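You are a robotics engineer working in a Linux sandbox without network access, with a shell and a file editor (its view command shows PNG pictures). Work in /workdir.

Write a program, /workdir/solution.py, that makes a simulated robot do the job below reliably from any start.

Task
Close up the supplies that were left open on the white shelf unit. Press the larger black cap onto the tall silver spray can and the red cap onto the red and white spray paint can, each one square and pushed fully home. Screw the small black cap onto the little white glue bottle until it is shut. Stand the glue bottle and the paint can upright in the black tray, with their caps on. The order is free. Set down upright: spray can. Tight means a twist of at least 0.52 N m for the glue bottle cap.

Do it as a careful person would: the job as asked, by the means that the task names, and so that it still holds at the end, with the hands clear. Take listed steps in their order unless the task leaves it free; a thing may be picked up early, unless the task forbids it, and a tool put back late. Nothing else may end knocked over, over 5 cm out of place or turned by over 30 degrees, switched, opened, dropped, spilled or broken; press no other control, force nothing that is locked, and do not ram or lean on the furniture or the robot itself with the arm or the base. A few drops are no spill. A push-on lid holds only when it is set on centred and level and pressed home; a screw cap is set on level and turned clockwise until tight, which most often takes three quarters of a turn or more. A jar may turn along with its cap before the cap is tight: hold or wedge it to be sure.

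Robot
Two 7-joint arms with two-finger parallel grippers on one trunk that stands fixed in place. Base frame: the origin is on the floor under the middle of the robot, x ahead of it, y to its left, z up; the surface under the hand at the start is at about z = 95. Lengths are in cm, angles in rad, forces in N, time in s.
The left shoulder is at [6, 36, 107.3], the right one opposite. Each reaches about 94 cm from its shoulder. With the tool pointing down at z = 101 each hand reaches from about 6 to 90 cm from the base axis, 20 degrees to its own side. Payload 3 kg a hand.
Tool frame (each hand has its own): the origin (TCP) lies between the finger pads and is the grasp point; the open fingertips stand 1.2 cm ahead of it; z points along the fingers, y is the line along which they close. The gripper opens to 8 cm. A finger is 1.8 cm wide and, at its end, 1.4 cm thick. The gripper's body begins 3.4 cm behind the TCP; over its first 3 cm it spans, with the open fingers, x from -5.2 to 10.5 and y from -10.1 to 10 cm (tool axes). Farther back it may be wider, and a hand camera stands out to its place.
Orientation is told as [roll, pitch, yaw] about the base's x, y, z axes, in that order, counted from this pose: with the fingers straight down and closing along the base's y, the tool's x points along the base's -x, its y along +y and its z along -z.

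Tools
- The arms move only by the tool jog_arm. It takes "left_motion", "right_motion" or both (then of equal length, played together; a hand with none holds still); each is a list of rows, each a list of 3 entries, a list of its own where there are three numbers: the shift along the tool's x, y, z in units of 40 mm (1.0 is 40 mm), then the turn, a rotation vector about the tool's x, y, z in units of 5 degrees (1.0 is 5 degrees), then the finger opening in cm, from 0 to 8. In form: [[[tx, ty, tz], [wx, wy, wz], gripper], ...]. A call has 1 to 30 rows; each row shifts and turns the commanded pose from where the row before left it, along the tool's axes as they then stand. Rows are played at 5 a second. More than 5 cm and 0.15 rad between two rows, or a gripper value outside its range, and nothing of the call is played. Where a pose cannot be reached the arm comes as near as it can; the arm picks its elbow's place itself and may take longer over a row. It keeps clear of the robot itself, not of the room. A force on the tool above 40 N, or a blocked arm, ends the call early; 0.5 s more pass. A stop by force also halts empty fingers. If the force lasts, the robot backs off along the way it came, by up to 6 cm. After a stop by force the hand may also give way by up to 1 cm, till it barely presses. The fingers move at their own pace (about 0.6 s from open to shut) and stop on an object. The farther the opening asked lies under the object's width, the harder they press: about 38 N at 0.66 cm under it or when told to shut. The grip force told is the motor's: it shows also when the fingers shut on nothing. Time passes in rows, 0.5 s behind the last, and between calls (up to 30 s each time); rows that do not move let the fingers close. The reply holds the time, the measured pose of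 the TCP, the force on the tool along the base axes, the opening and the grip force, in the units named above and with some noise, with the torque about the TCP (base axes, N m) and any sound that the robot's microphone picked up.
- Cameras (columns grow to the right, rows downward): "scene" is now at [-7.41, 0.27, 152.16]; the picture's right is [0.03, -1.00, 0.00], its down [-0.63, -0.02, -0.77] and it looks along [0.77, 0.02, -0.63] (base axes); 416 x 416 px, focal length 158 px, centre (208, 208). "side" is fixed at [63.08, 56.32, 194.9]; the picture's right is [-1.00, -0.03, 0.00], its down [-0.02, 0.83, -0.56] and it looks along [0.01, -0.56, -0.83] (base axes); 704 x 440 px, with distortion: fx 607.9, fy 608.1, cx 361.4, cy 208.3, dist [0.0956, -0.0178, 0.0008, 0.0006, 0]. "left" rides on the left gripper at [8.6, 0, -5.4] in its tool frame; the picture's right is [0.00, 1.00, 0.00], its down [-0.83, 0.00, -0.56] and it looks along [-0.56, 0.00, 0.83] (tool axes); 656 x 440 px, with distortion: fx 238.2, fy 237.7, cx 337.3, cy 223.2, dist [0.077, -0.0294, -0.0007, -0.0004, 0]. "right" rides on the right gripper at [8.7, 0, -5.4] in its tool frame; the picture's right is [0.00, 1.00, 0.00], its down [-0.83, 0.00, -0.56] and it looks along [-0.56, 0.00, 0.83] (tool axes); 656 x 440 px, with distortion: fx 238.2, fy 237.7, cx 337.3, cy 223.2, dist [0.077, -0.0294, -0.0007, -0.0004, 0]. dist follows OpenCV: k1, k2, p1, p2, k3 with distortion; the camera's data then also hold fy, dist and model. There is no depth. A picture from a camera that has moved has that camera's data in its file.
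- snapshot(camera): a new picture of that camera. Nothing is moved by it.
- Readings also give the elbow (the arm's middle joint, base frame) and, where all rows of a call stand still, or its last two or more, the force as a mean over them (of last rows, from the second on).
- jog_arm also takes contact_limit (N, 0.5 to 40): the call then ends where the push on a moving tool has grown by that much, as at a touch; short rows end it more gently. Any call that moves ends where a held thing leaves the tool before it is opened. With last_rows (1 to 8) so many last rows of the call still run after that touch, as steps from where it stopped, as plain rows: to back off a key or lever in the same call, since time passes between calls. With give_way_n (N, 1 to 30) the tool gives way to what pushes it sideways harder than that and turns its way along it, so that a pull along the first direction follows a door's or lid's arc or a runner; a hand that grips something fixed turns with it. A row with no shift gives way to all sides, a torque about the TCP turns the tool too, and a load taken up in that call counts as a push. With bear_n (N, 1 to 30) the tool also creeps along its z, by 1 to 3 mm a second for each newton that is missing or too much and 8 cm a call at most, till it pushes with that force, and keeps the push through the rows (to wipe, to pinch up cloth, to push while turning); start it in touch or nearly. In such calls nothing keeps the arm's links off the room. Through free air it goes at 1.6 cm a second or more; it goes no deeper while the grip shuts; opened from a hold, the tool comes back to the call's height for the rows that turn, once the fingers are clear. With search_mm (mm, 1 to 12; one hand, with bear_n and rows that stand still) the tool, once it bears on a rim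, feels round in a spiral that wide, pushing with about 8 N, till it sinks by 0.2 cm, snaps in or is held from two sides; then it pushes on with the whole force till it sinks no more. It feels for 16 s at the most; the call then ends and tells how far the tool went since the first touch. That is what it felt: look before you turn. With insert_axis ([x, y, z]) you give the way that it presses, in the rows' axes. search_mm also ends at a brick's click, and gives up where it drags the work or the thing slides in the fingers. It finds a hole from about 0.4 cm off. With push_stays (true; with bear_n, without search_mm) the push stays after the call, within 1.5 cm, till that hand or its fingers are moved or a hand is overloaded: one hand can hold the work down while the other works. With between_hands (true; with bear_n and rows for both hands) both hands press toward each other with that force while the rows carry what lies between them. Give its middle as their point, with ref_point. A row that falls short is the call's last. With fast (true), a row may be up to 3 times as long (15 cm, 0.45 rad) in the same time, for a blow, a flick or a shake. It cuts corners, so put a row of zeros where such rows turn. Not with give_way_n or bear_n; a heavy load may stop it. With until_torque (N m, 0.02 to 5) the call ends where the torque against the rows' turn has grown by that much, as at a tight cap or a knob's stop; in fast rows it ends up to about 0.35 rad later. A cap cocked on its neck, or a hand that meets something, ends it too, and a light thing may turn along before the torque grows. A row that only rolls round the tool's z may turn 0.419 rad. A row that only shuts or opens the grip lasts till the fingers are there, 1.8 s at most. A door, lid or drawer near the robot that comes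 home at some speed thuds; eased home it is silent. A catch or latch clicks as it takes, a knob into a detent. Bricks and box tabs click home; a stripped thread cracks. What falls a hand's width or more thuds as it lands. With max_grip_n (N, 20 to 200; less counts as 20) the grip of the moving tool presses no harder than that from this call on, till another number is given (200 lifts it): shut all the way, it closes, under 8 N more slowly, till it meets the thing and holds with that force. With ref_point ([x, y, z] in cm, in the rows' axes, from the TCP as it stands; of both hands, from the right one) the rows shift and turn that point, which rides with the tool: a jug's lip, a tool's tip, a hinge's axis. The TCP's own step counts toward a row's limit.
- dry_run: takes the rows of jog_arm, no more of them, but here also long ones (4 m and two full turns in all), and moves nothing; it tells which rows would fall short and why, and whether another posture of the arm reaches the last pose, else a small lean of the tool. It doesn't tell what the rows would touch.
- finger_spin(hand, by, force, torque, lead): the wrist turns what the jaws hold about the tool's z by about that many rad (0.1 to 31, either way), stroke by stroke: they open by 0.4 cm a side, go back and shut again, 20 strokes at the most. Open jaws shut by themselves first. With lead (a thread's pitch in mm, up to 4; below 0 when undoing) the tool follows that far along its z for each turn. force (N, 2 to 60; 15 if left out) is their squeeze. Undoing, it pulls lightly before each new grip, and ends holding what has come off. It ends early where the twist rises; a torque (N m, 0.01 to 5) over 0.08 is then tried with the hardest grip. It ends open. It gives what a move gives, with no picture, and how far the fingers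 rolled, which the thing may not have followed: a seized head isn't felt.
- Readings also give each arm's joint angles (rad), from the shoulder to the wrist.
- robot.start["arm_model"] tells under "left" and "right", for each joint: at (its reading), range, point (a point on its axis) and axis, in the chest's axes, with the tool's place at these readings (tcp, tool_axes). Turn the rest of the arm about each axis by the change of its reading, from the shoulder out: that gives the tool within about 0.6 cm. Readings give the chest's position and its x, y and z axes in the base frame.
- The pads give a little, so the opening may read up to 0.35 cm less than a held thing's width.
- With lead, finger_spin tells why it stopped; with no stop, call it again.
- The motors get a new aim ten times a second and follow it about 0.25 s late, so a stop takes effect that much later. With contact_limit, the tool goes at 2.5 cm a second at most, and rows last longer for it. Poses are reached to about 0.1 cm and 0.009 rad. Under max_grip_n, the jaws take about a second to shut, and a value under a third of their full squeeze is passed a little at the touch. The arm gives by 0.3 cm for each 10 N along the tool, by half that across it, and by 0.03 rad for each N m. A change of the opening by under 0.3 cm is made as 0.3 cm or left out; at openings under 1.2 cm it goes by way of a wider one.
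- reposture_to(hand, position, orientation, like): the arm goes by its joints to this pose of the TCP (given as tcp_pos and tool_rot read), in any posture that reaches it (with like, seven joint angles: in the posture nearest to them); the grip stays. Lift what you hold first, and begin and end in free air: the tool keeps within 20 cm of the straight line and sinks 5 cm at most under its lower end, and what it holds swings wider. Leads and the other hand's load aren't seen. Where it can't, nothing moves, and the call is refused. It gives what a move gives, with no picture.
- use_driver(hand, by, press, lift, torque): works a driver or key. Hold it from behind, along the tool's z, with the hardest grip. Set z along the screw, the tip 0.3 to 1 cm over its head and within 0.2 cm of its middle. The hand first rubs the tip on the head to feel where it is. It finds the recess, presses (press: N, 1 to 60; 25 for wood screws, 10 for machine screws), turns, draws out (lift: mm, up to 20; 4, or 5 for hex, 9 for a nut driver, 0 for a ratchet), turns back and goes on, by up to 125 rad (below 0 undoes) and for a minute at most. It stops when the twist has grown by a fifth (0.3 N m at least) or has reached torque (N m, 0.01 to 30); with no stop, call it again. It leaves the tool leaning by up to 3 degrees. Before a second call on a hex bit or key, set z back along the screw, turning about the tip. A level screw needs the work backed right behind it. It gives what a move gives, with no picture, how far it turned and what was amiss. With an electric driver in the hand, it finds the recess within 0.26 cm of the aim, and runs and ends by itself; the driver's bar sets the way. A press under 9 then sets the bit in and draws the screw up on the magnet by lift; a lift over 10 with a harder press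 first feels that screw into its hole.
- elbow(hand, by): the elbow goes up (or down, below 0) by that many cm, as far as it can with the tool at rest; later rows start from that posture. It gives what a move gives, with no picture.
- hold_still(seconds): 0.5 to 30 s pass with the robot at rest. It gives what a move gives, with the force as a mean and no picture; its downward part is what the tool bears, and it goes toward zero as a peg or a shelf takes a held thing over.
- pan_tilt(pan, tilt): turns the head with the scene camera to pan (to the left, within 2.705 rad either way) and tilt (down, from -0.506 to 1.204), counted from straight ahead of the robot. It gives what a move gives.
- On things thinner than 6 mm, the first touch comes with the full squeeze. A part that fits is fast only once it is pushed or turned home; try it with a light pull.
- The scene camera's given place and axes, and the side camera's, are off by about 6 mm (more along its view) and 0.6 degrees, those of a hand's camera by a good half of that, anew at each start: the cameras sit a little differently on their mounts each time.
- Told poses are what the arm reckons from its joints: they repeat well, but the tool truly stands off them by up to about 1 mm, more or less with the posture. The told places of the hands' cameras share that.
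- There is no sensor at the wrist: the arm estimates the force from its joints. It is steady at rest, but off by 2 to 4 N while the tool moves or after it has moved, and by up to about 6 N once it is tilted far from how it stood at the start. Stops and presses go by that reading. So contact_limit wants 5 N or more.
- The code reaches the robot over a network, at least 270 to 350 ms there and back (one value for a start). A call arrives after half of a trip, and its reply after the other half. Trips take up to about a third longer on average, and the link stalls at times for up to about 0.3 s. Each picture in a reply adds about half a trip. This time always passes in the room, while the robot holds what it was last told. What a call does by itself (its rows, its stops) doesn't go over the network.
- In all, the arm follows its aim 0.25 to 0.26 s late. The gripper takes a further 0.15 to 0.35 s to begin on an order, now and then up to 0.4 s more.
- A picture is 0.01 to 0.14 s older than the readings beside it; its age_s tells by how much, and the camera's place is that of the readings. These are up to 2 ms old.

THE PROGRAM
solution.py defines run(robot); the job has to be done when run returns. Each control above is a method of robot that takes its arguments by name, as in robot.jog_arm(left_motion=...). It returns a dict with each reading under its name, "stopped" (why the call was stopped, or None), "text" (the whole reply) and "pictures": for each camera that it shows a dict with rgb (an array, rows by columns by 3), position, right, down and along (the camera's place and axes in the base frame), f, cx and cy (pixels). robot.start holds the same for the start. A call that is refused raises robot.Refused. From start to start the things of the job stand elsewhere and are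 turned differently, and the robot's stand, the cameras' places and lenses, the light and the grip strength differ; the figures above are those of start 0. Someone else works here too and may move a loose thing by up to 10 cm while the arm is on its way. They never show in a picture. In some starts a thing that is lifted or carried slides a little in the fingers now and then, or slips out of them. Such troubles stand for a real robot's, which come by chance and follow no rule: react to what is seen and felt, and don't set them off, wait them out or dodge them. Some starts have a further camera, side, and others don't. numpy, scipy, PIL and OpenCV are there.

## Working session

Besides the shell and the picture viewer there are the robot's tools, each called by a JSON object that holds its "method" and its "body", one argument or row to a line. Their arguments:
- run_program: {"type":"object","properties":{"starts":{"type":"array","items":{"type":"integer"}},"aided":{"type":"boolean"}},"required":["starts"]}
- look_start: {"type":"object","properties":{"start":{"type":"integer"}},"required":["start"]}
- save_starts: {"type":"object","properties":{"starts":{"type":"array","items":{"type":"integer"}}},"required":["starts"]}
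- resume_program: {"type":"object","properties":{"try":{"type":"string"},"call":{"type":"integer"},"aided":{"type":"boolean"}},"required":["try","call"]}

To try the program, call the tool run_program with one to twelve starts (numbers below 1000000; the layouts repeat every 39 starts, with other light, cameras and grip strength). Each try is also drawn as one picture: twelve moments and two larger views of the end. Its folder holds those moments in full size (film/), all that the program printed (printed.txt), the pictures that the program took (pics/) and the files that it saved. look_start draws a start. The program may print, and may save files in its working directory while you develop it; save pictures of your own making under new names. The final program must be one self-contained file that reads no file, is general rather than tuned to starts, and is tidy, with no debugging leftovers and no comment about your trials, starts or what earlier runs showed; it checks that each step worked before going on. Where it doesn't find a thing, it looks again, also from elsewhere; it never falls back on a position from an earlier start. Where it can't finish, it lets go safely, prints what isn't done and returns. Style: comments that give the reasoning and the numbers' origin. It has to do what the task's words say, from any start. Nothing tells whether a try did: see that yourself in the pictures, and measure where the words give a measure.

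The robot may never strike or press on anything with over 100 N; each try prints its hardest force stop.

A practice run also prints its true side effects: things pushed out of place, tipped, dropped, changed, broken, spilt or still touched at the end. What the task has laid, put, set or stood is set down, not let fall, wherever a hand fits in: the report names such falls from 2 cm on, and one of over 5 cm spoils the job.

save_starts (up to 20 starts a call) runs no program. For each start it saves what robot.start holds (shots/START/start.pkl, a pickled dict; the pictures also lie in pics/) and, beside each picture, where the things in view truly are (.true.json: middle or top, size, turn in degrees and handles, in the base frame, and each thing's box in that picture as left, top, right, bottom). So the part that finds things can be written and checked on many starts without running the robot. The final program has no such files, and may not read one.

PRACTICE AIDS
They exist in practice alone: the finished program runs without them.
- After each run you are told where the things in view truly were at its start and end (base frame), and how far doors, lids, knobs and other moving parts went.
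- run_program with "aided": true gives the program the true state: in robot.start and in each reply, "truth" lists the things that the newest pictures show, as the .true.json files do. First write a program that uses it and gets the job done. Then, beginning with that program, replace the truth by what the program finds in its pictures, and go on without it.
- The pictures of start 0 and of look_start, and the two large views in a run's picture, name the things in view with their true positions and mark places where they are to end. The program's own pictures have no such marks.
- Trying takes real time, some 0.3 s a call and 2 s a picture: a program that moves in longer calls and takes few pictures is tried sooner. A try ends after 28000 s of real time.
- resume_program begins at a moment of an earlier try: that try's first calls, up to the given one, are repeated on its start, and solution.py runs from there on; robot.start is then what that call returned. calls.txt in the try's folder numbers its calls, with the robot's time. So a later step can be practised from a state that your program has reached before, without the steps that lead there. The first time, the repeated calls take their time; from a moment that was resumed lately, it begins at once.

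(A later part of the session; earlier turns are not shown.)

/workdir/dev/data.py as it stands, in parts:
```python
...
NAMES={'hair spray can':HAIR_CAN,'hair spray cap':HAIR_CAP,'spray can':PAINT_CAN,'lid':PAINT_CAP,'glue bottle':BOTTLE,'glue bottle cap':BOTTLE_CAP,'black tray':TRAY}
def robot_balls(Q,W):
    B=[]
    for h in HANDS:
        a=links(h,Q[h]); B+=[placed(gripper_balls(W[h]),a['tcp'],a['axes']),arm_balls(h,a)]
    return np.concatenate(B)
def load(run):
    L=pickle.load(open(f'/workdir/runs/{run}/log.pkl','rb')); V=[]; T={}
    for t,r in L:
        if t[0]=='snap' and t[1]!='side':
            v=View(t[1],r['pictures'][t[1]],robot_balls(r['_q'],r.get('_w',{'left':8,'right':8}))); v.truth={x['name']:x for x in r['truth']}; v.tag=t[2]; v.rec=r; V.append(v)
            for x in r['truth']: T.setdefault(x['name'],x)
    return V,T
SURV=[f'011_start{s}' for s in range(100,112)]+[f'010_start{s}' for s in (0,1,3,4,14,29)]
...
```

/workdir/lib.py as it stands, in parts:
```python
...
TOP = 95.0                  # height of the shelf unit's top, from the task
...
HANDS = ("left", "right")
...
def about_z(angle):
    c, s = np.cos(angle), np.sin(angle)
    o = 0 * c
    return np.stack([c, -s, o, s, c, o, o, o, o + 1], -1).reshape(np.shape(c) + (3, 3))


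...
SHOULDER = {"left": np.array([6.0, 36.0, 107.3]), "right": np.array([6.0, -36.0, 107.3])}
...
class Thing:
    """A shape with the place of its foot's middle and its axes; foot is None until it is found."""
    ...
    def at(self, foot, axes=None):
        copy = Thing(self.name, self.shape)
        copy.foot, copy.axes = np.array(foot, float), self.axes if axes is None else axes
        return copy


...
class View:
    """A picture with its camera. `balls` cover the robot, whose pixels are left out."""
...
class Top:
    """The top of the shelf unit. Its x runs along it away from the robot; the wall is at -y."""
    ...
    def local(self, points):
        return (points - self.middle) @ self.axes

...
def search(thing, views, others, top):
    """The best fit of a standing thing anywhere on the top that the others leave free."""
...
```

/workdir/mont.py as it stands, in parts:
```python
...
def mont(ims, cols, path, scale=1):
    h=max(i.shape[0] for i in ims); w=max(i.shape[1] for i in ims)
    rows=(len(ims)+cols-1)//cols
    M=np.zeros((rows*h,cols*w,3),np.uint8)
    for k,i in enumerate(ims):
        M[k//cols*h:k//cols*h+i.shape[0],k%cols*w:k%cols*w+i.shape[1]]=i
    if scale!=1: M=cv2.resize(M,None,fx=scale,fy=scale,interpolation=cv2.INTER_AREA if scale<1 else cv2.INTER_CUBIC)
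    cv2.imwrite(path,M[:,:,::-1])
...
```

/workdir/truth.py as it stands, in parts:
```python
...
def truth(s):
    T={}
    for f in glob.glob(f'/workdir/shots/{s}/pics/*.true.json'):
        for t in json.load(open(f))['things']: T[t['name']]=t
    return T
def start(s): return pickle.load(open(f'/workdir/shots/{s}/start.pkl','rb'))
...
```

```bash
cd /workdir && cat explib.py ehelp.py e.py truth.py mont.py snaps.py
```

```text
import numpy as np, pickle, time, os, sys
from scipy.spatial.transform import Rotation as Rot
R0=np.diag([-1.,1,-1])
def Rof(rpy): return Rot.from_euler('xyz',rpy).as_matrix()@R0
def rpy_of(R): return Rot.from_matrix(R@R0).as_euler('xyz')
def tool(az,tilt,flip=False):
    R=Rot.from_euler('z',az,degrees=True).as_matrix()@Rot.from_euler('y',-tilt,degrees=True).as_matrix()@R0
    return R@np.diag([-1.,-1,1]) if flip else R
def Rz(a):
    a=np.asarray(a,float); c,s,o=np.cos(a),np.sin(a),np.zeros(a.shape)
    return np.stack([c,-s,o,s,c,o,o,o,o+1],-1).reshape(a.shape+(3,3))
def Ry(a):
    a=np.asarray(a,float); c,s,o=np.cos(a),np.sin(a),np.zeros(a.shape)
    return np.stack([c,o,s,o,o+1,o,-s,o,c],-1).reshape(a.shape+(3,3))
UP,FORE,WR=np.array([8.25,0,31.6]),np.array([-8.25,0,38.4]),np.array([-8.8,0,20.7])
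LIM=np.array([[-2.86234, 2.86234], [-1.72788, 1.72788], [-2.86234, 2.86234], [0.10472, 3.03687], [-2.86234, 2.86234], [-0.57596, 3.12414], [-3.64774, 2.07694]])
SG={'left':np.array([-1,1,-1,1,-1,1,-1.]),'right':np.ones(7)}
SH={'left':np.array([6,36,107.3]),'right':np.array([6,-36,107.3])}
def fk(h,q):
    q=np.asarray(q)*SG[h]
    R3=Rz(q[...,0])@Ry(q[...,1])@Rz(q[...,2]); E=SH[h]+R3@UP
    R4=R3@Ry(q[...,3]); W=E+R4@FORE; R5=R4@Rz(q[...,4]); R6=R5@Ry(q[...,5])
    return W+R6@WR, R6@Rz(q[...,6]), dict(R3=R3,R4=R4,R5=R5,R6=R6,E=E,W=W)
def ik(h,p,R,margin=0.1):
    q7=np.arange(LIM[6,0],LIM[6,1],0.02)*SG[h][6]
    R6=R@Rz(-q7); v=p-R6@WR-SH[h]
    a,b=np.linalg.norm(UP),np.linalg.norm(FORE)
    with np.errstate(invalid='ignore'):
        q4=0.46700+np.arccos(((v*v).sum(1)-a*a-b*b)/(2*a*b))
        v4=Ry(-q4)@UP+FORE; v6=np.einsum('nji,nj->ni',R6,v)
        base=np.arctan2(-v6[:,0],v6[:,2]); sp=np.arccos(v4[:,2]/np.hypot(v6[:,0],v6[:,2]))
    out=[]
    for q6 in (base+sp,base-sp):
        q6=(q6+1.5)%(2*np.pi)-1.5
        v5=np.einsum('nij,nj->ni',Ry(q6),v6); q5=np.arctan2(v5[:,1],-v5[:,0])
        R3=R6@Ry(-q6)@Rz(-q5)@Ry(-q4)
        for s in (1,-1):
            out.append(np.stack([np.arctan2(s*R3[:,1,2],s*R3[:,0,2]),s*np.arccos(np.clip(R3[:,2,2],-1,1)),np.arctan2(s*R3[:,2,1],-s*R3[:,2,0]),q4,q5,q6,q7],1))
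    Q=np.concatenate(out)*SG[h]
    return Q[np.all((Q>LIM[:,0]+margin)&(Q<LIM[:,1]-margin),1)]
class X:
    def __init__(s,robot):
        s.r=robot; s.st=dict(robot.start); s.LOG=[]; s.g={h:8. for h in SG}; s.cmd={}
        for h in SG: s.sync(h)
    def sync(s,h): s.cmd[h]=s.pose(h)
    def pose(s,h): return np.array(s.st[h+'_tcp_pos']),Rof(s.st[h+'_tool_rot'])
    def q(s,h): return np.array(s.st[h+'_joint angles'])
    def upd(s,r,tag):
        s.st.update(r); s.LOG.append((tag,r)); return r
    def truth(s,n):
        for tag,r in s.LOG[::-1]+[(0,s.r.start)]:
            for t in r.get('truth',[]):
                if t['name']==n: return t
    def extra(s,r): return [l for l in r['text'].split('\n') if not l.startswith(('left_','right_','time','chest','head')) and 'joints allow' not in l and 'stops so far' not in l]
    def show(s,h,r,tag=''):
        p,R=s.pose(h); c,Rc=s.cmd[h]
        print(f"{tag} t={r['time']} {h} p={p} e={np.round(p-c,2)} {np.round(Rot.from_matrix(Rc.T@R).as_rotvec(),3)} F={r[h+'_ft_force']} T={r[h+'_torque']} w={r[h+'_grip_width']},{r[h+'_gripper_force']} q={np.round(s.q(h),2).tolist()}",r['stopped'] or '',s.extra(r) or '')
    def rep(s,h,p,R,like=None):
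        p=np.array(p,float)
        if like is None:
            Q=ik(h,p,R,0.15); F=fk(h,Q)[2]
            like=Q[np.argmin(-F['E'][:,2]*0.3+np.linalg.norm(Q-s.q(h),axis=1)+2*abs(Q[:,2]))]
        r=s.upd(s.r.reposture_to(hand=h,position=p.tolist(),orientation=rpy_of(R).tolist(),like=like.tolist()),('rep',h,p,R,like))
        s.cmd[h]=(p,R); s.show(h,r,'rep'); print('     like err',np.round(s.q(h)-like,3).tolist()); return r
    def move(s,h,p=None,R=None,g=None,d=None,step=3,wstep=0.12,still=0,**kw):
        p0,Ra=s.cmd[h]
        p=p0+np.array(d if d is not None else (0,0,0)) if p is None else np.array(p,float)
        R=Ra if R is None else R
        if g is not None: s.g[h]=g
        w=Rot.from_matrix(Ra.T@R).as_rotvec()
        n=int(max(1,np.ceil(np.linalg.norm(p-p0)/step),np.ceil(np.linalg.norm(w)/wstep)))
        rows=[[list((Ra@Rot.from_rotvec(w*i/n).as_matrix()).T@(p-p0)/n/4),list(np.degrees(w)/n/5),s.g[h]] for i in range(n)]
        rows+=[[[0,0,0],[0,0,0],s.g[h]]]*still
        s.cmd[h]=(p,R)
        for k in range(0,len(rows),30):
            r=s.upd(s.r.jog_arm(**{h+'_motion':rows[k:k+30]},**kw),('move',h,p,R))
            if r['stopped']: break
        s.show(h,r,'jog')
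        if r['stopped'] or 'bear_n' in kw or 'give_way_n' in kw: s.sync(h)
        return r
    def snap(s,c,tag=''):
        r=s.r.snapshot(camera=c)
        r=dict(r); r['_pose']={h:s.pose(h) for h in SG}; r['_q']={h:s.q(h) for h in SG}; r['_w']={h:s.st[h+'_grip_width'] for h in SG}
        s.LOG.append((('snap',c,tag),r)); return r
    def call(s,name,h,**kw):
        r=s.upd(getattr(s.r,name)(**kw),(name,h)); s.show(h,r,name); return r
    def save(s): pickle.dump(s.LOG,open('log.pkl','wb'))
def run(robot):
    x=X(robot)
    try: exp(x)
    finally: x.save()
def brief(x,h,r):
    print('   z',r[h+'_tcp_pos'],'F',r.get(h+'_mean force',r[h+'_ft_force']),'T',r[h+'_torque'],'w',r[h+'_grip_width'],x.extra(r) or '',r['stopped'] or '')
def quiet(x,f,*a,**k):
    s=x.show; x.show=lambda *a:None
    try: r=f(*a,**k)
    finally: x.show=s
    brief(x,a[0],r); return r
def tr(x,*names):
    r=x.snap('side')
    for t in r['truth']:
        if t['name'] in names: print('   TRUE',t['name'],t['centre'],t.get('tilt'),t.get('yaw'),t.get('foot_top_z'),t.get('now',''),{k:v for k,v in t.items() if k not in ('name','centre','tilt','yaw','foot_top_z','size','box','now','handles','axis','moves','shut_open')} or '')
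def exp(x):
    import json
    x.show=lambda *a:None
    import builtins; builtins.print=lambda *a,**k:None
    s=int(os.getcwd().split('start')[-1].split('_')[0])%39
    tx,ty,th=json.load(open('/workdir/dev/tables.json'))[str(s)]
    C=np.array([tx,ty])-32*np.array([np.cos(np.radians(th)),np.sin(np.radians(th))])
    for c in ('left','right','scene'):
        r=dict(x.r.start); r['_pose']={h:x.pose(h) for h in SG}; r['_q']={h:x.q(h) for h in SG}
        x.LOG.append((('snap',c,'start'),r))
    x.rep('right',[30,-48,138],tool(-20,0))
    for h,s in (('left',1),('right',-1)):
        d=C-SH[h][:2]; phi=np.degrees(np.arctan2(d[1],d[0])); u=d/np.linalg.norm(d); v=np.array([-u[1],u[0]]); D=np.linalg.norm(d)
        rho=np.clip(D-12,45,60)
        for a,b,z,az,tl,fl in ((-4,-12,135,50,0,0),(-4,12,135,-50,0,0),(8,8,134,0,35,1),(-10,-8,136,0,35,1)):
            x.rep(h,list(SH[h][:2]+u*(rho+a)+v*b)+[z],tool(phi+az,tl,fl)); x.snap(h,'survey')
        x.rep(h,[30,48*s,138],tool(20*s,0))
    x.snap('scene','survey')
import json,glob,pickle,os
def truth(s):
    T={}
    for f in glob.glob(f'/workdir/shots/{s}/pics/*.true.json'):
        for t in json.load(open(f))['things']: T[t['name']]=t
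    return T
def start(s): return pickle.load(open(f'/workdir/shots/{s}/start.pkl','rb'))
def starts(): return sorted(int(x) for x in os.listdir('/workdir/shots'))
if __name__=='__main__':
    for s in starts():
        T=truth(s); d=start(s)
        print(s, list(d['pictures']), d['left_tcp_pos'], d['right_tcp_pos'], d['head pan, tilt'])
        for n,t in T.items():
            if 'size' in t: print('    ',n,t['centre'],t['size'],t['yaw'],t['foot_top_z'])
import sys, numpy as np, cv2
from truth import *
def mont(ims, cols, path, scale=1):
    h=max(i.shape[0] for i in ims); w=max(i.shape[1] for i in ims)
    rows=(len(ims)+cols-1)//cols
    M=np.zeros((rows*h,cols*w,3),np.uint8)
    for k,i in enumerate(ims):
        M[k//cols*h:k//cols*h+i.shape[0],k%cols*w:k%cols*w+i.shape[1]]=i
    if scale!=1: M=cv2.resize(M,None,fx=scale,fy=scale,interpolation=cv2.INTER_AREA if scale<1 else cv2.INTER_CUBIC)
    cv2.imwrite(path,M[:,:,::-1])
if __name__=='__main__':
    cam=sys.argv[1]; ss=[int(x) for x in sys.argv[2].split(',')]
    ims=[]
    for s in ss:
        im=start(s)['pictures'][cam]['rgb'].copy()
        cv2.putText(im,str(s),(5,20),0,0.7,(255,255,0),2); ims.append(im)
    mont(ims,3,'v/m.png',float(sys.argv[3]) if len(sys.argv)>3 else 1)
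import pickle,sys,cv2,numpy as np
from mont import mont
def snaps(run):
    L=pickle.load(open(f'runs/{run}/log.pkl','rb'))
    return [(t,r) for t,r in L if t[0]=='snap']
if __name__=='__main__':
    S=[(t,r) for t,r in snaps(sys.argv[1]) if t[1]!='side' or len(sys.argv)>4]
    print([(i,t[1:]) for i,(t,_) in enumerate(S)])
    idx=eval(sys.argv[2]); crop=eval(sys.argv[3]) if len(sys.argv)>3 else None
    ims=[]
    for i in idx:
        t,r=S[i]; im=r['pictures'][t[1]]['rgb']
        if crop: im=cv2.resize(im[crop[1]:crop[3],crop[0]:crop[2]],None,fx=crop[4],fy=crop[4],interpolation=cv2.INTER_CUBIC)
        im=(255*(im/255.)**0.7).astype(np.uint8); cv2.putText(im,f'{i} {t[2]}',(5,20),0,0.7,(255,255,0),2); ims.append(im)
    mont(ims,min(len(ims),max(1,1750//ims[0].shape[1])),'v/m.png')
```

View /workdir/start0/pics/000_side.png

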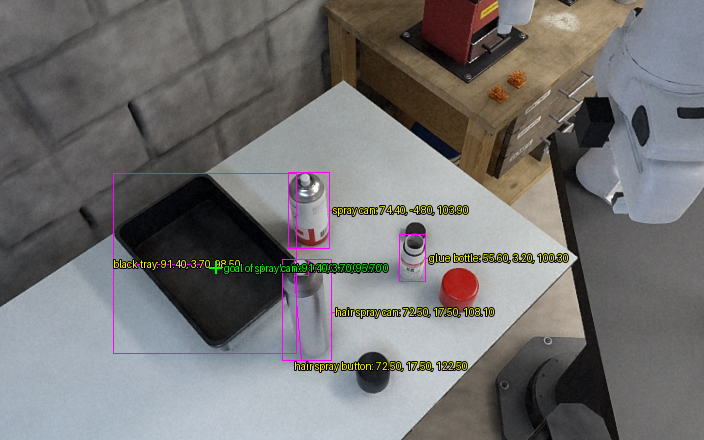

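View /workdir/start0/pics/000_scene.png

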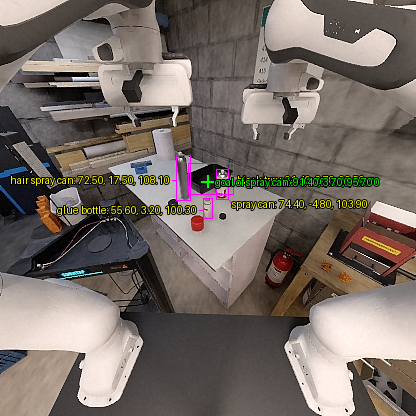

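```bash
cd /workdir && python3 - <<'E'
from truth import *
import json
N=['hair spray can','hair spray cap','spray can','lid','glue bottle','glue bottle cap','black tray']
tb=json.load(open('dev/tables.json'))
for s in range(39):
    T=truth(s)
    print(s,[round(x) for x in tb[str(s)]],' '.join((f"({T[n]['centre'][0]:.0f},{T[n]['centre'][1]:.0f})" if n in T else '(--)') for n in N), T['black tray']['yaw'] if 'black tray' in T else '', 'side' in start(s)['pictures'])
print(truth(0).keys()); print(start(0).keys()); print(start(0)['text'][:1500])
E
ls runs/011_start100; cat runs/011_start100/printed.txt | head -30
```

```text
0 [92, 21, 45] (72,18) (--) (74,-5) (--) (56,3) (--) (91,4) 45.0 True
1 [91, 21, 46] (69,21) (--) (66,-8) (--) (72,-32) (--) (86,0) -154.0 True
2 [99, 21, 45] (84,12) (--) (74,-0) (--) (65,-22) (--) (97,-15) -43.0 True
3 [92, 21, 45] (52,10) (--) (36,-4) (44,4) (70,-34) (51,-8) (79,3) -32.0 True
4 [92, 21, 45] (52,20) (--) (40,8) (--) (80,-28) (--) (82,-1) -48.0 True
5 [92, 21, 45] (67,13) (62,22) (57,1) (47,8) (68,-3) (--) (88,-6) 128.0 True
6 [99, 21, 45] (61,6) (58,16) (75,-15) (44,2) (72,-25) (--) (90,1) 54.0 True
7 [92, 21, 45] (62,18) (57,11) (71,-24) (42,-4) (60,-28) (--) (90,0) -74.0 True
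8 [92, 21, 45] (73,22) (--) (47,5) (--) (58,-10) (43,-10) (83,-4) 93.0 True
9 [98, 22, 45] (71,30) (58,17) (68,19) (43,2) (72,-13) (50,-11) (88,2) -144.0 True
10 [92, 20, 45] (59,22) (51,17) (58,-10) (36,2) (60,-29) (--) (80,6) 126.0 True
11 [92, 21, 45] (76,20) (65,26) (56,-12) (50,11) (75,4) (--) (91,-8) 133.0 True
12 [92, 22, 45] (66,30) (60,20) (66,12) (45,5) (76,-26) (52,-8) (91,-4) 151.0 True
13 [92, 21, 45] (75,25) (61,22) (68,15) (47,7) (80,-6) (54,-6) (90,3) 45.0 True
14 [92, 0, 45] (63,-27) (50,-10) (38,-15) (--) (63,-42) (43,-38) (94,-22) -113.0 True
15 [92, 21, 45] (56,26) (--) (71,-18) (--) (78,-27) (50,-17) (92,2) -159.0 True
16 [95, 18, 45] (60,17) (--) (67,-4) (46,-8) (56,-28) (53,-20) (80,-17) 126.0 True
17 [92, 21, 45] (64,23) (57,17) (49,12) (--) (70,-10) (--) (81,8) -43.0 True
18 [92, -8, 45] (73,-14) (--) (76,-42) (--) (64,-24) (54,-34) (93,-25) 131.0 True
19 [95, 25, 45] (56,22) (66,26) (52,-8) (51,12) (81,-28) (--) (81,-5) -135.0 True
20 [92, 21, 45] (82,14) (--) (74,7) (44,-6) (72,-6) (--) (87,-13) -49.0 True
21 [92, 21, 45] (66,23) (--) (48,14) (43,4) (47,-17) (--) (86,4) 66.0 True
22 [92, 21, 45] (62,26) (49,19) (46,4) (34,4) (57,-25) (--) (73,-4) 99.0 True
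23 [99, 7, 45] (58,1) (--) (62,-16) (52,-21) (72,-37) (59,-33) (97,-17) 153.0 True
24 [92, 21, 45] (69,27) (--) (58,14) (--) (47,-9) (--) (88,7) 20.0 True
25 [92, 21, 45] (80,30) (--) (56,23) (--) (55,-19) (--) (87,-6) 125.0 True
26 [99, 7, 45] (73,3) (--) (50,-7) (48,-17) (70,-25) (56,-30) (98,-17) 68.0 True
27 [92, 21, 45] (68,13) (51,11) (46,-8) (--) (74,-29) (43,-16) (87,-3) -22.0 True
28 [95, 18, 45] (70,13) (--) (58,-8) (--) (81,-31) (--) (95,-9) 79.0 True
29 [80, -55, 0] (62,-33) (--) (36,-29) (--) (36,-62) (--) (63,-60) -72.0 True
30 [92, 21, 45] (67,16) (50,18) (53,-0) (--) (49,-20) (--) (89,1) 162.0 True
31 [92, 21, 45] (61,26) (51,11) (53,-17) (36,-4) (67,-27) (43,-16) (81,-16) -145.0 True
32 [92, 21, 45] (65,25) (--) (61,10) (--) (66,-30) (--) (80,-12) 142.0 True
33 [93, 22, 46] (68,20) (--) (63,3) (42,-4) (67,-35) (49,-16) (81,-17) -115.0 True
34 [92, 21, 45] (75,8) (57,11) (40,8) (42,-4) (74,-34) (49,-17) (92,-6) -69.0 True
35 [92, 21, 45] (70,16) (--) (53,3) (--) (64,-28) (--) (91,-1) -22.0 True
36 [95, 18, 45] (74,11) (64,17) (64,-5) (49,2) (74,-20) (--) (92,-14) -134.0 True
37 [96, 17, 46] (68,24) (--) (75,2) (--) (74,-25) (--) (93,-13) -69.0 True
38 [92, -7, 45] (68,-23) (--) (64,-32) (44,-24) (45,-42) (51,-37) (91,-34) -51.0 True
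dict_keys(['hair spray can', 'spray can', 'glue bottle', 'black tray', 'hair spray button'])
dict_keys(['stopped', 'text', 'time', 'left_tcp_pos', 'left_tool_rot', 'left_ft_force', 'left_torque', 'left_grip_width', 'left_gripper_force', 'left_joint angles', 'left_elbow', 'right_tcp_pos', 'right_tool_rot', 'right_ft_force', 'right_torque', 'right_grip_width', 'right_gripper_force', 'right_joint angles', 'right_elbow', 'chest position', 'chest axes', 'head pan, tilt', 'pictures', 'arm_model'])
time: 0.0
left_tcp_pos: [37.89, 15.76, 143.63]
left_tool_rot: [0.0, 0.0, 0.0]
left_ft_force: [0.0, 0.0, 0.0]
left_torque: [0.0, 0.0, 0.0]
left_grip_width: 8.0
left_gripper_force: 0.0
left_joint angles: [0.3, -0.318, 0.183, 1.421, 0.063, 2.033, 0.501]
left_elbow: [3.49, 35.21, 139.91]
right_tcp_pos: [45.23, -17.56, 138.27]
right_tool_rot: [-0.002, 0.002, 0.0]
right_ft_force: [0.0, 0.0, 0.0]
right_torque: [0.0, 0.0, 0.0]
right_grip_width: 8.0
right_gripper_force: 0.1
right_joint angles: [0.195, -0.253, 0.19, 1.524, 0.049, 1.869, 0.394]
right_elbow: [5.6, -34.51, 139.9]
chest position: [0.01, -0.01, 107.3]
chest axes: [[1.0, 0.0, 0.0], [0.0, 1.0, 0.0], [0.0, 0.0, 1.0]]
head pan, tilt: [0.03, 0.688]
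calls.txt
film
film.png
log.pkl
mounts.pkl
oracle.pkl
pics
printed.txt
solution.py
```

```bash
cd /workdir && cat src/[a-z]_*.py > lib.py && cat > dev/layouts.py <<'E'
from data import *
from truth import truth,start
import os
out={}
for s in range(39):
    T=truth(s); d=start(s)
    for run in SURV:
        if int(run.split('start')[1])%39==s:
            for k,v in load(run)[1].items(): T.setdefault(k,v)
    B=robot_balls({h:np.array(d[h+'_joint angles']) for h in HANDS},{h:8 for h in HANDS})
    V=[View(c,d['pictures'][c],B) for c in ('left','right','scene','side')]
    top=Top(V[:3]); th={}
    for n in NAMES:
        if n in T: th[n]=Thing(n,NAMES[n]).at([*T[n]['centre'][:2],TOP],about_z(np.radians(T[n]['yaw'])) if n=='black tray' else None)
    note=''
    for n in ('lid','hair spray cap','glue bottle cap'):
        if n not in th:
            f=[x for x in search(Thing(n,NAMES[n]),V,list(th.values()),top) if top.local(x.foot)[0]<20]
            th[n]=f[0]; note+=f' {n}:{f[0].foot[:2].round().tolist()} {f[0].match:.2f}'
    out[s]=dict(top=(top.middle,top.axes),things={n:(t.foot,t.axes) for n,t in th.items()},q={h:np.array(d[h+'_joint angles']) for h in HANDS})
    print(s,note)
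pickle.dump(out,open('dev/layouts.pkl','wb'))
E
time python3 dev/layouts.py
```

```text
0 
1 
2  lid:[43.0, -4.0] 0.54 hair spray cap:[58.0, 11.0] 0.48 glue bottle cap:[50.0, -17.0] 0.53
3 
4 
5  glue bottle cap:[54.0, -5.0] 0.47
6  glue bottle cap:[50.0, -11.0] 0.41
7  glue bottle cap:[49.0, -17.0] 0.41
8  lid:[36.0, 2.0] 0.61 hair spray cap:[50.0, 18.0] 0.47
9 
10  glue bottle cap:[42.0, -11.0] 0.42
11  glue bottle cap:[57.0, -2.0] 0.67
12 
13 
14 
15  lid:[42.0, -5.0] 0.37 hair spray cap:[57.0, 10.0] 0.40
16  hair spray cap:[61.0, 7.0] 0.54
17  lid:[42.0, 3.0] 0.73 glue bottle cap:[49.0, -10.0] 0.71
18  lid:[48.0, -21.0] 0.54 hair spray cap:[63.0, -6.0] 0.49
19  glue bottle cap:[58.0, -1.0] 0.79
20  hair spray cap:[58.0, 9.0] 0.60 glue bottle cap:[51.0, -19.0] 0.65
21  hair spray cap:[58.0, 18.0] 0.50 glue bottle cap:[50.0, -10.0] 0.54
22 
23 
24 
25 
26 
27 
28 
29 
30 
31 
32 
33 
34 
35  lid:[41.0, 1.0] 0.53 hair spray cap:[56.0, 16.0] 0.53 glue bottle cap:[48.0, -12.0] 0.46
36  glue bottle cap:[55.0, -10.0] 0.57
37  lid:[48.0, -9.0] 0.49 hair spray cap:[62.0, 6.0] 0.42 glue bottle cap:[55.0, -21.0] 0.44
38  hair spray cap:[58.0, -10.0] 0.40
real	0m30.513s
user	0m36.596s
sys	0m0.460s
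```

```bash
cd /workdir && cat > dev/plotlay.py <<'E'
from data import *
from mont import mont
L=pickle.load(open('dev/layouts.pkl','rb')); ims=[]
COL={'hair spray can':(120,120,255),'hair spray cap':(0,0,160),'spray can':(255,150,150),'lid':(255,0,0),'glue bottle':(0,200,0),'glue bottle cap':(0,90,0)}
S=2.0
def P(p): return (int((45-p[1])*S),int((115-p[0])*S))
for s,l in L.items():
    im=np.full((int(95*S),int(115*S),3),255,np.uint8)
    m,a=l['top']; cv2.polylines(im,[np.array([P(m+a@[x*63.5,y*32,0]) for x,y in((1,1),(1,-1),(-1,-1),(-1,1))])],True,(150,150,150))
    for h in HANDS: cv2.circle(im,P(SHOULDER[h]),int(76*S),(230,200,120))
    for n,(f,ax) in l['things'].items():
        if n=='black tray': cv2.polylines(im,[np.array([P(f+ax@[x*10,y*15.5,0]) for x,y in((1,1),(1,-1),(-1,-1),(-1,1))])],True,(0,0,0))
        else: cv2.circle(im,P(f),int(NAMES[n].radius*S+.5),COL[n],-1)
    cv2.putText(im,str(s),(3,15),0,.5,(0,0,0),1); cv2.rectangle(im,(0,0),(im.shape[1]-1,im.shape[0]-1),(0,0,0)); ims.append(im)
mont(ims,7,'v/m.png')
E
python3 dev/plotlay.py
```

```text
(no output)
```

View /workdir/v/m.png

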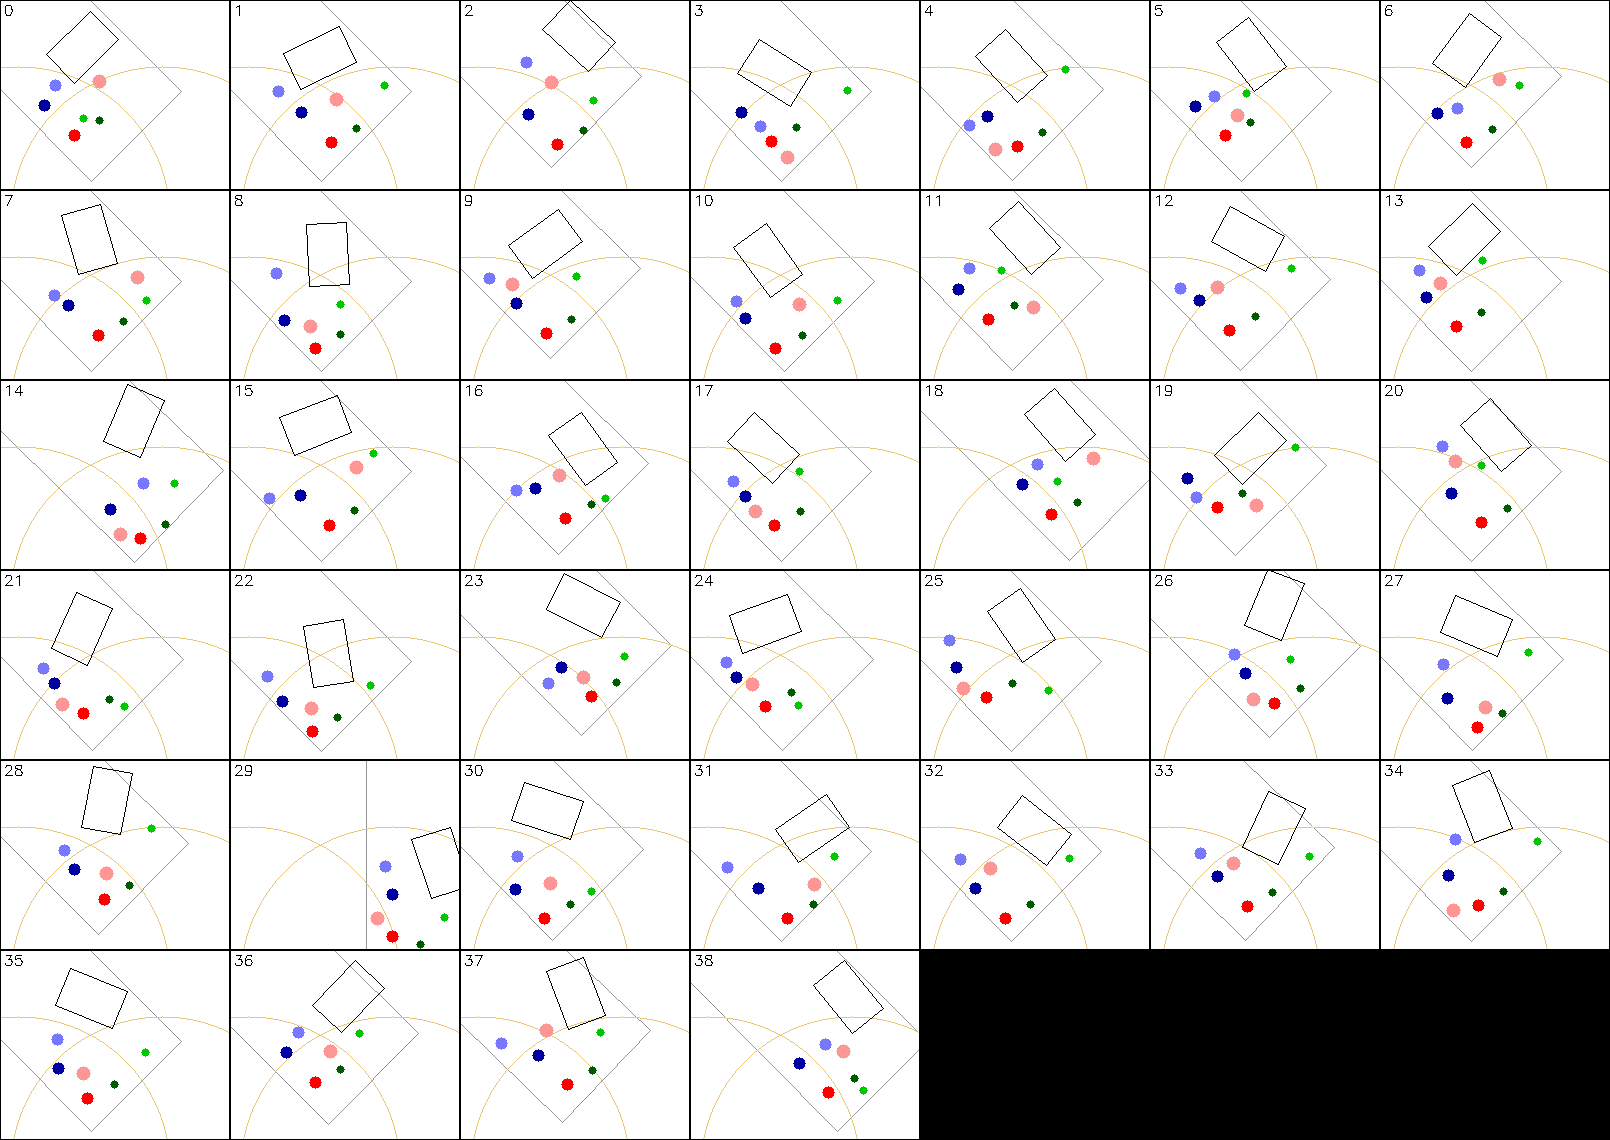

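```bash
cd /workdir && for r in 005 006 007 008; do echo == $r; sed -n '/^def exp/,$p' runs/${r}_start0/solution.py | cut -c1-220; done | head -120
```

```text
== 005
def exp(x):
    L,Rr='left','right'
    A=np.array
    x.rep(Rr,[35,-40,135],tool(0,0))
    R=tool(-15,35,True)
    x.rep(L,[55,25,130],R)
    x.move(L,[62.4,22.8,105]); x.snap(L,'pre')
    x.move(L,[62.4,22.8,98.0],step=1); x.snap(L,'at')
    x.move(L,g=0,max_grip_n=30); x.snap(L,'shut')
    x.move(L,d=[-3,1,31],still=3); x.snap(L,'held')
    x.move(L,[72.5,17.5,127.5]); x.snap(L,'over'); tr(x,'hair spray cap','hair spray can')
    x.move(L,[72.5,17.5,123.8],step=1,still=3); x.snap(L,'over2')
    F0=None
    for k in range(22):
        r=quiet(x,x.move,L,d=[0,0,-0.15],still=2)
        if r[L+'_ft_force'][2]>28: break
    x.snap(L,'pressed'); tr(x,'hair spray cap','hair spray can','hair spray button')
    x.move(L,d=[0,0,0.7]); x.move(L,g=8); x.move(L,d=[-3,1,5]); x.snap(L,'done'); tr(x,'hair spray cap','hair spray can')
    x.rep(L,[35,40,135],tool(0,0))
    # red cap
    R=tool(25,35,True)
    x.rep(Rr,[45,0,125],tool(25,0,True))
    R=tool(80,30,True)
    x.move(Rr,[47.5,7.9,106],R); x.snap(Rr,'pre')
    x.move(Rr,[47.5,7.9,98.8],step=1); x.snap(Rr,'at')
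    x.move(Rr,g=0,max_grip_n=30); x.snap(Rr,'shut')
    x.move(Rr,d=[0,0,20],still=3); x.snap(Rr,'held')
    x.move(Rr,[74.4,-4.8,118],tool(25,30,True)); x.snap(Rr,'over'); tr(x,'lid','spray can')
    x.move(Rr,[74.4,-4.8,114.6],step=1,still=3); x.snap(Rr,'over2')
    for k in range(26):
        r=quiet(x,x.move,Rr,d=[0,0,-0.15],still=2)
        if r[Rr+'_ft_force'][2]>28: break
    x.snap(Rr,'pressed'); tr(x,'lid','spray can')
    for k in range(8): r=quiet(x,x.move,Rr,d=[0,0,0.25],still=3)
    tr(x,'lid','spray can')
    x.move(Rr,d=[0,0,-1.2],step=0.3,contact_limit=6); x.move(Rr,g=8); x.move(Rr,d=[-2,-1,8]); x.snap(Rr,'done')
    # glue cap
    R=tool(90,0)
    x.rep(Rr,[54.6,-4.8,125],R)
    x.move(Rr,[54.6,-4.8,103]); x.snap(Rr,'pre')
    x.move(Rr,[54.6,-4.8,96.5],step=1,g=5.5); x.snap(Rr,'at')
    x.move(Rr,g=0,max_grip_n=40); x.snap(Rr,'shut')
    x.move(Rr,d=[0,0,13],still=3); x.snap(Rr,'held')
    x.move(Rr,[55.6,3.2,108.5]); x.snap(Rr,'over'); tr(x,'glue bottle cap','glue bottle')
    x.move(Rr,[55.6,3.2,107.2],step=1,still=3)
    for k in range(16):
        r=quiet(x,x.move,Rr,d=[0,0,-0.15],still=2)
        if r[Rr+'_ft_force'][2]>8: break
    x.snap(Rr,'set'); tr(x,'glue bottle cap','glue bottle')
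== 006
def exp(x):
    L,Rr='left','right'
    x.g[Rr]=0
    x.snap(Rr,'a')
    for k in range(14):
        p,R=x.cmd[Rr]
        r=quiet(x,x.move,Rr,None,R@Rz(0.2),still=2,bear_n=8)
        if k%3==0: tr(x,'glue bottle cap','glue bottle')
    x.snap(Rr,'b')
    r=x.call('finger_spin',Rr,hand=Rr,by=3.0,force=15,lead=3,torque=0.7); x.sync(Rr)
    tr(x,'glue bottle cap','glue bottle'); x.snap(Rr,'c')
    r=x.call('finger_spin',Rr,hand=Rr,by=3.0,force=15,lead=3,torque=0.7); x.sync(Rr)
    tr(x,'glue bottle cap','glue bottle'); x.snap(Rr,'d')
== 007
def exp(x):
    L,Rr='left','right'
    x.move(Rr,None,tool(90,0)); x.move(Rr,g=0,max_grip_n=60)
    for F in (15,30):
      for k in range(4):
        p,R=x.cmd[Rr]
        r=quiet(x,x.move,Rr,None,R@Rz(0.12),still=2,bear_n=F)
      tr(x,'glue bottle cap','glue bottle')
    x.move(Rr,d=[0,0,3],still=3); tr(x,'glue bottle cap','glue bottle')
    x.move(Rr,[55,-5,130],tool(30,0),still=3); tr(x,'glue bottle cap','glue bottle'); x.snap(Rr,'held')
    # the left camera looks at the right hand from the side
    for az,d in ((-60,22),(-60,14)):
        R=tool(az,60); c=np.array([55,-5,136])-d*np.array([np.cos(np.radians(az)),np.sin(np.radians(az)),0])
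        x.rep(L,c-R@np.array([8.6,0,-5.4])-(0 if d>20 else 0)*R[:,2],R) if d>20 else None
    x.snap(L,'hand y')
    x.move(Rr,None,tool(120,0)); x.snap(L,'hand -x')
    x.move(Rr,None,tool(30,0)); x.move(Rr,None,tool(-50,0)); x.snap(L,'hand +x')
    x.move(Rr,None,tool(30,0))
    x.snap('scene'); x.snap('side')
== 008
def exp(x):
    L,Rr='left','right'
    x.g[Rr]=0
    x.move(L,d=[-3,12,0])
    R=tool(-90,90)
    p=np.array([55.05,-4.85,120.7])
    x.rep(L,[50,20,135],tool(-90,60))
    x.rep(L,p+[0,12,0],R); x.snap(L,'pre'); x.snap('side')
    x.move(L,p,step=1.5); x.snap(L,'at'); x.snap(Rr,'at')
    x.move(L,g=0,max_grip_n=200); x.snap(L,'shut'); x.show(Rr,x.st); tr(x,'glue bottle cap','glue bottle')
    x.move(Rr,g=0,max_grip_n=200)
    x.move(Rr,g=5.5); x.move(Rr,None,tool(90,0)); x.move(Rr,g=0)
    for k in range(30):
        p,R=x.cmd[Rr]
        r=quiet(x,x.move,Rr,None,R@Rz(0.1),still=2)
        print('        L',r[L+'_torque'],r[L+'_ft_force'],'roll',r[Rr+'_tool_rot'][2])
        if k%3==0: tr(x,'glue bottle cap','glue bottle')
    x.snap(Rr,'end')
```

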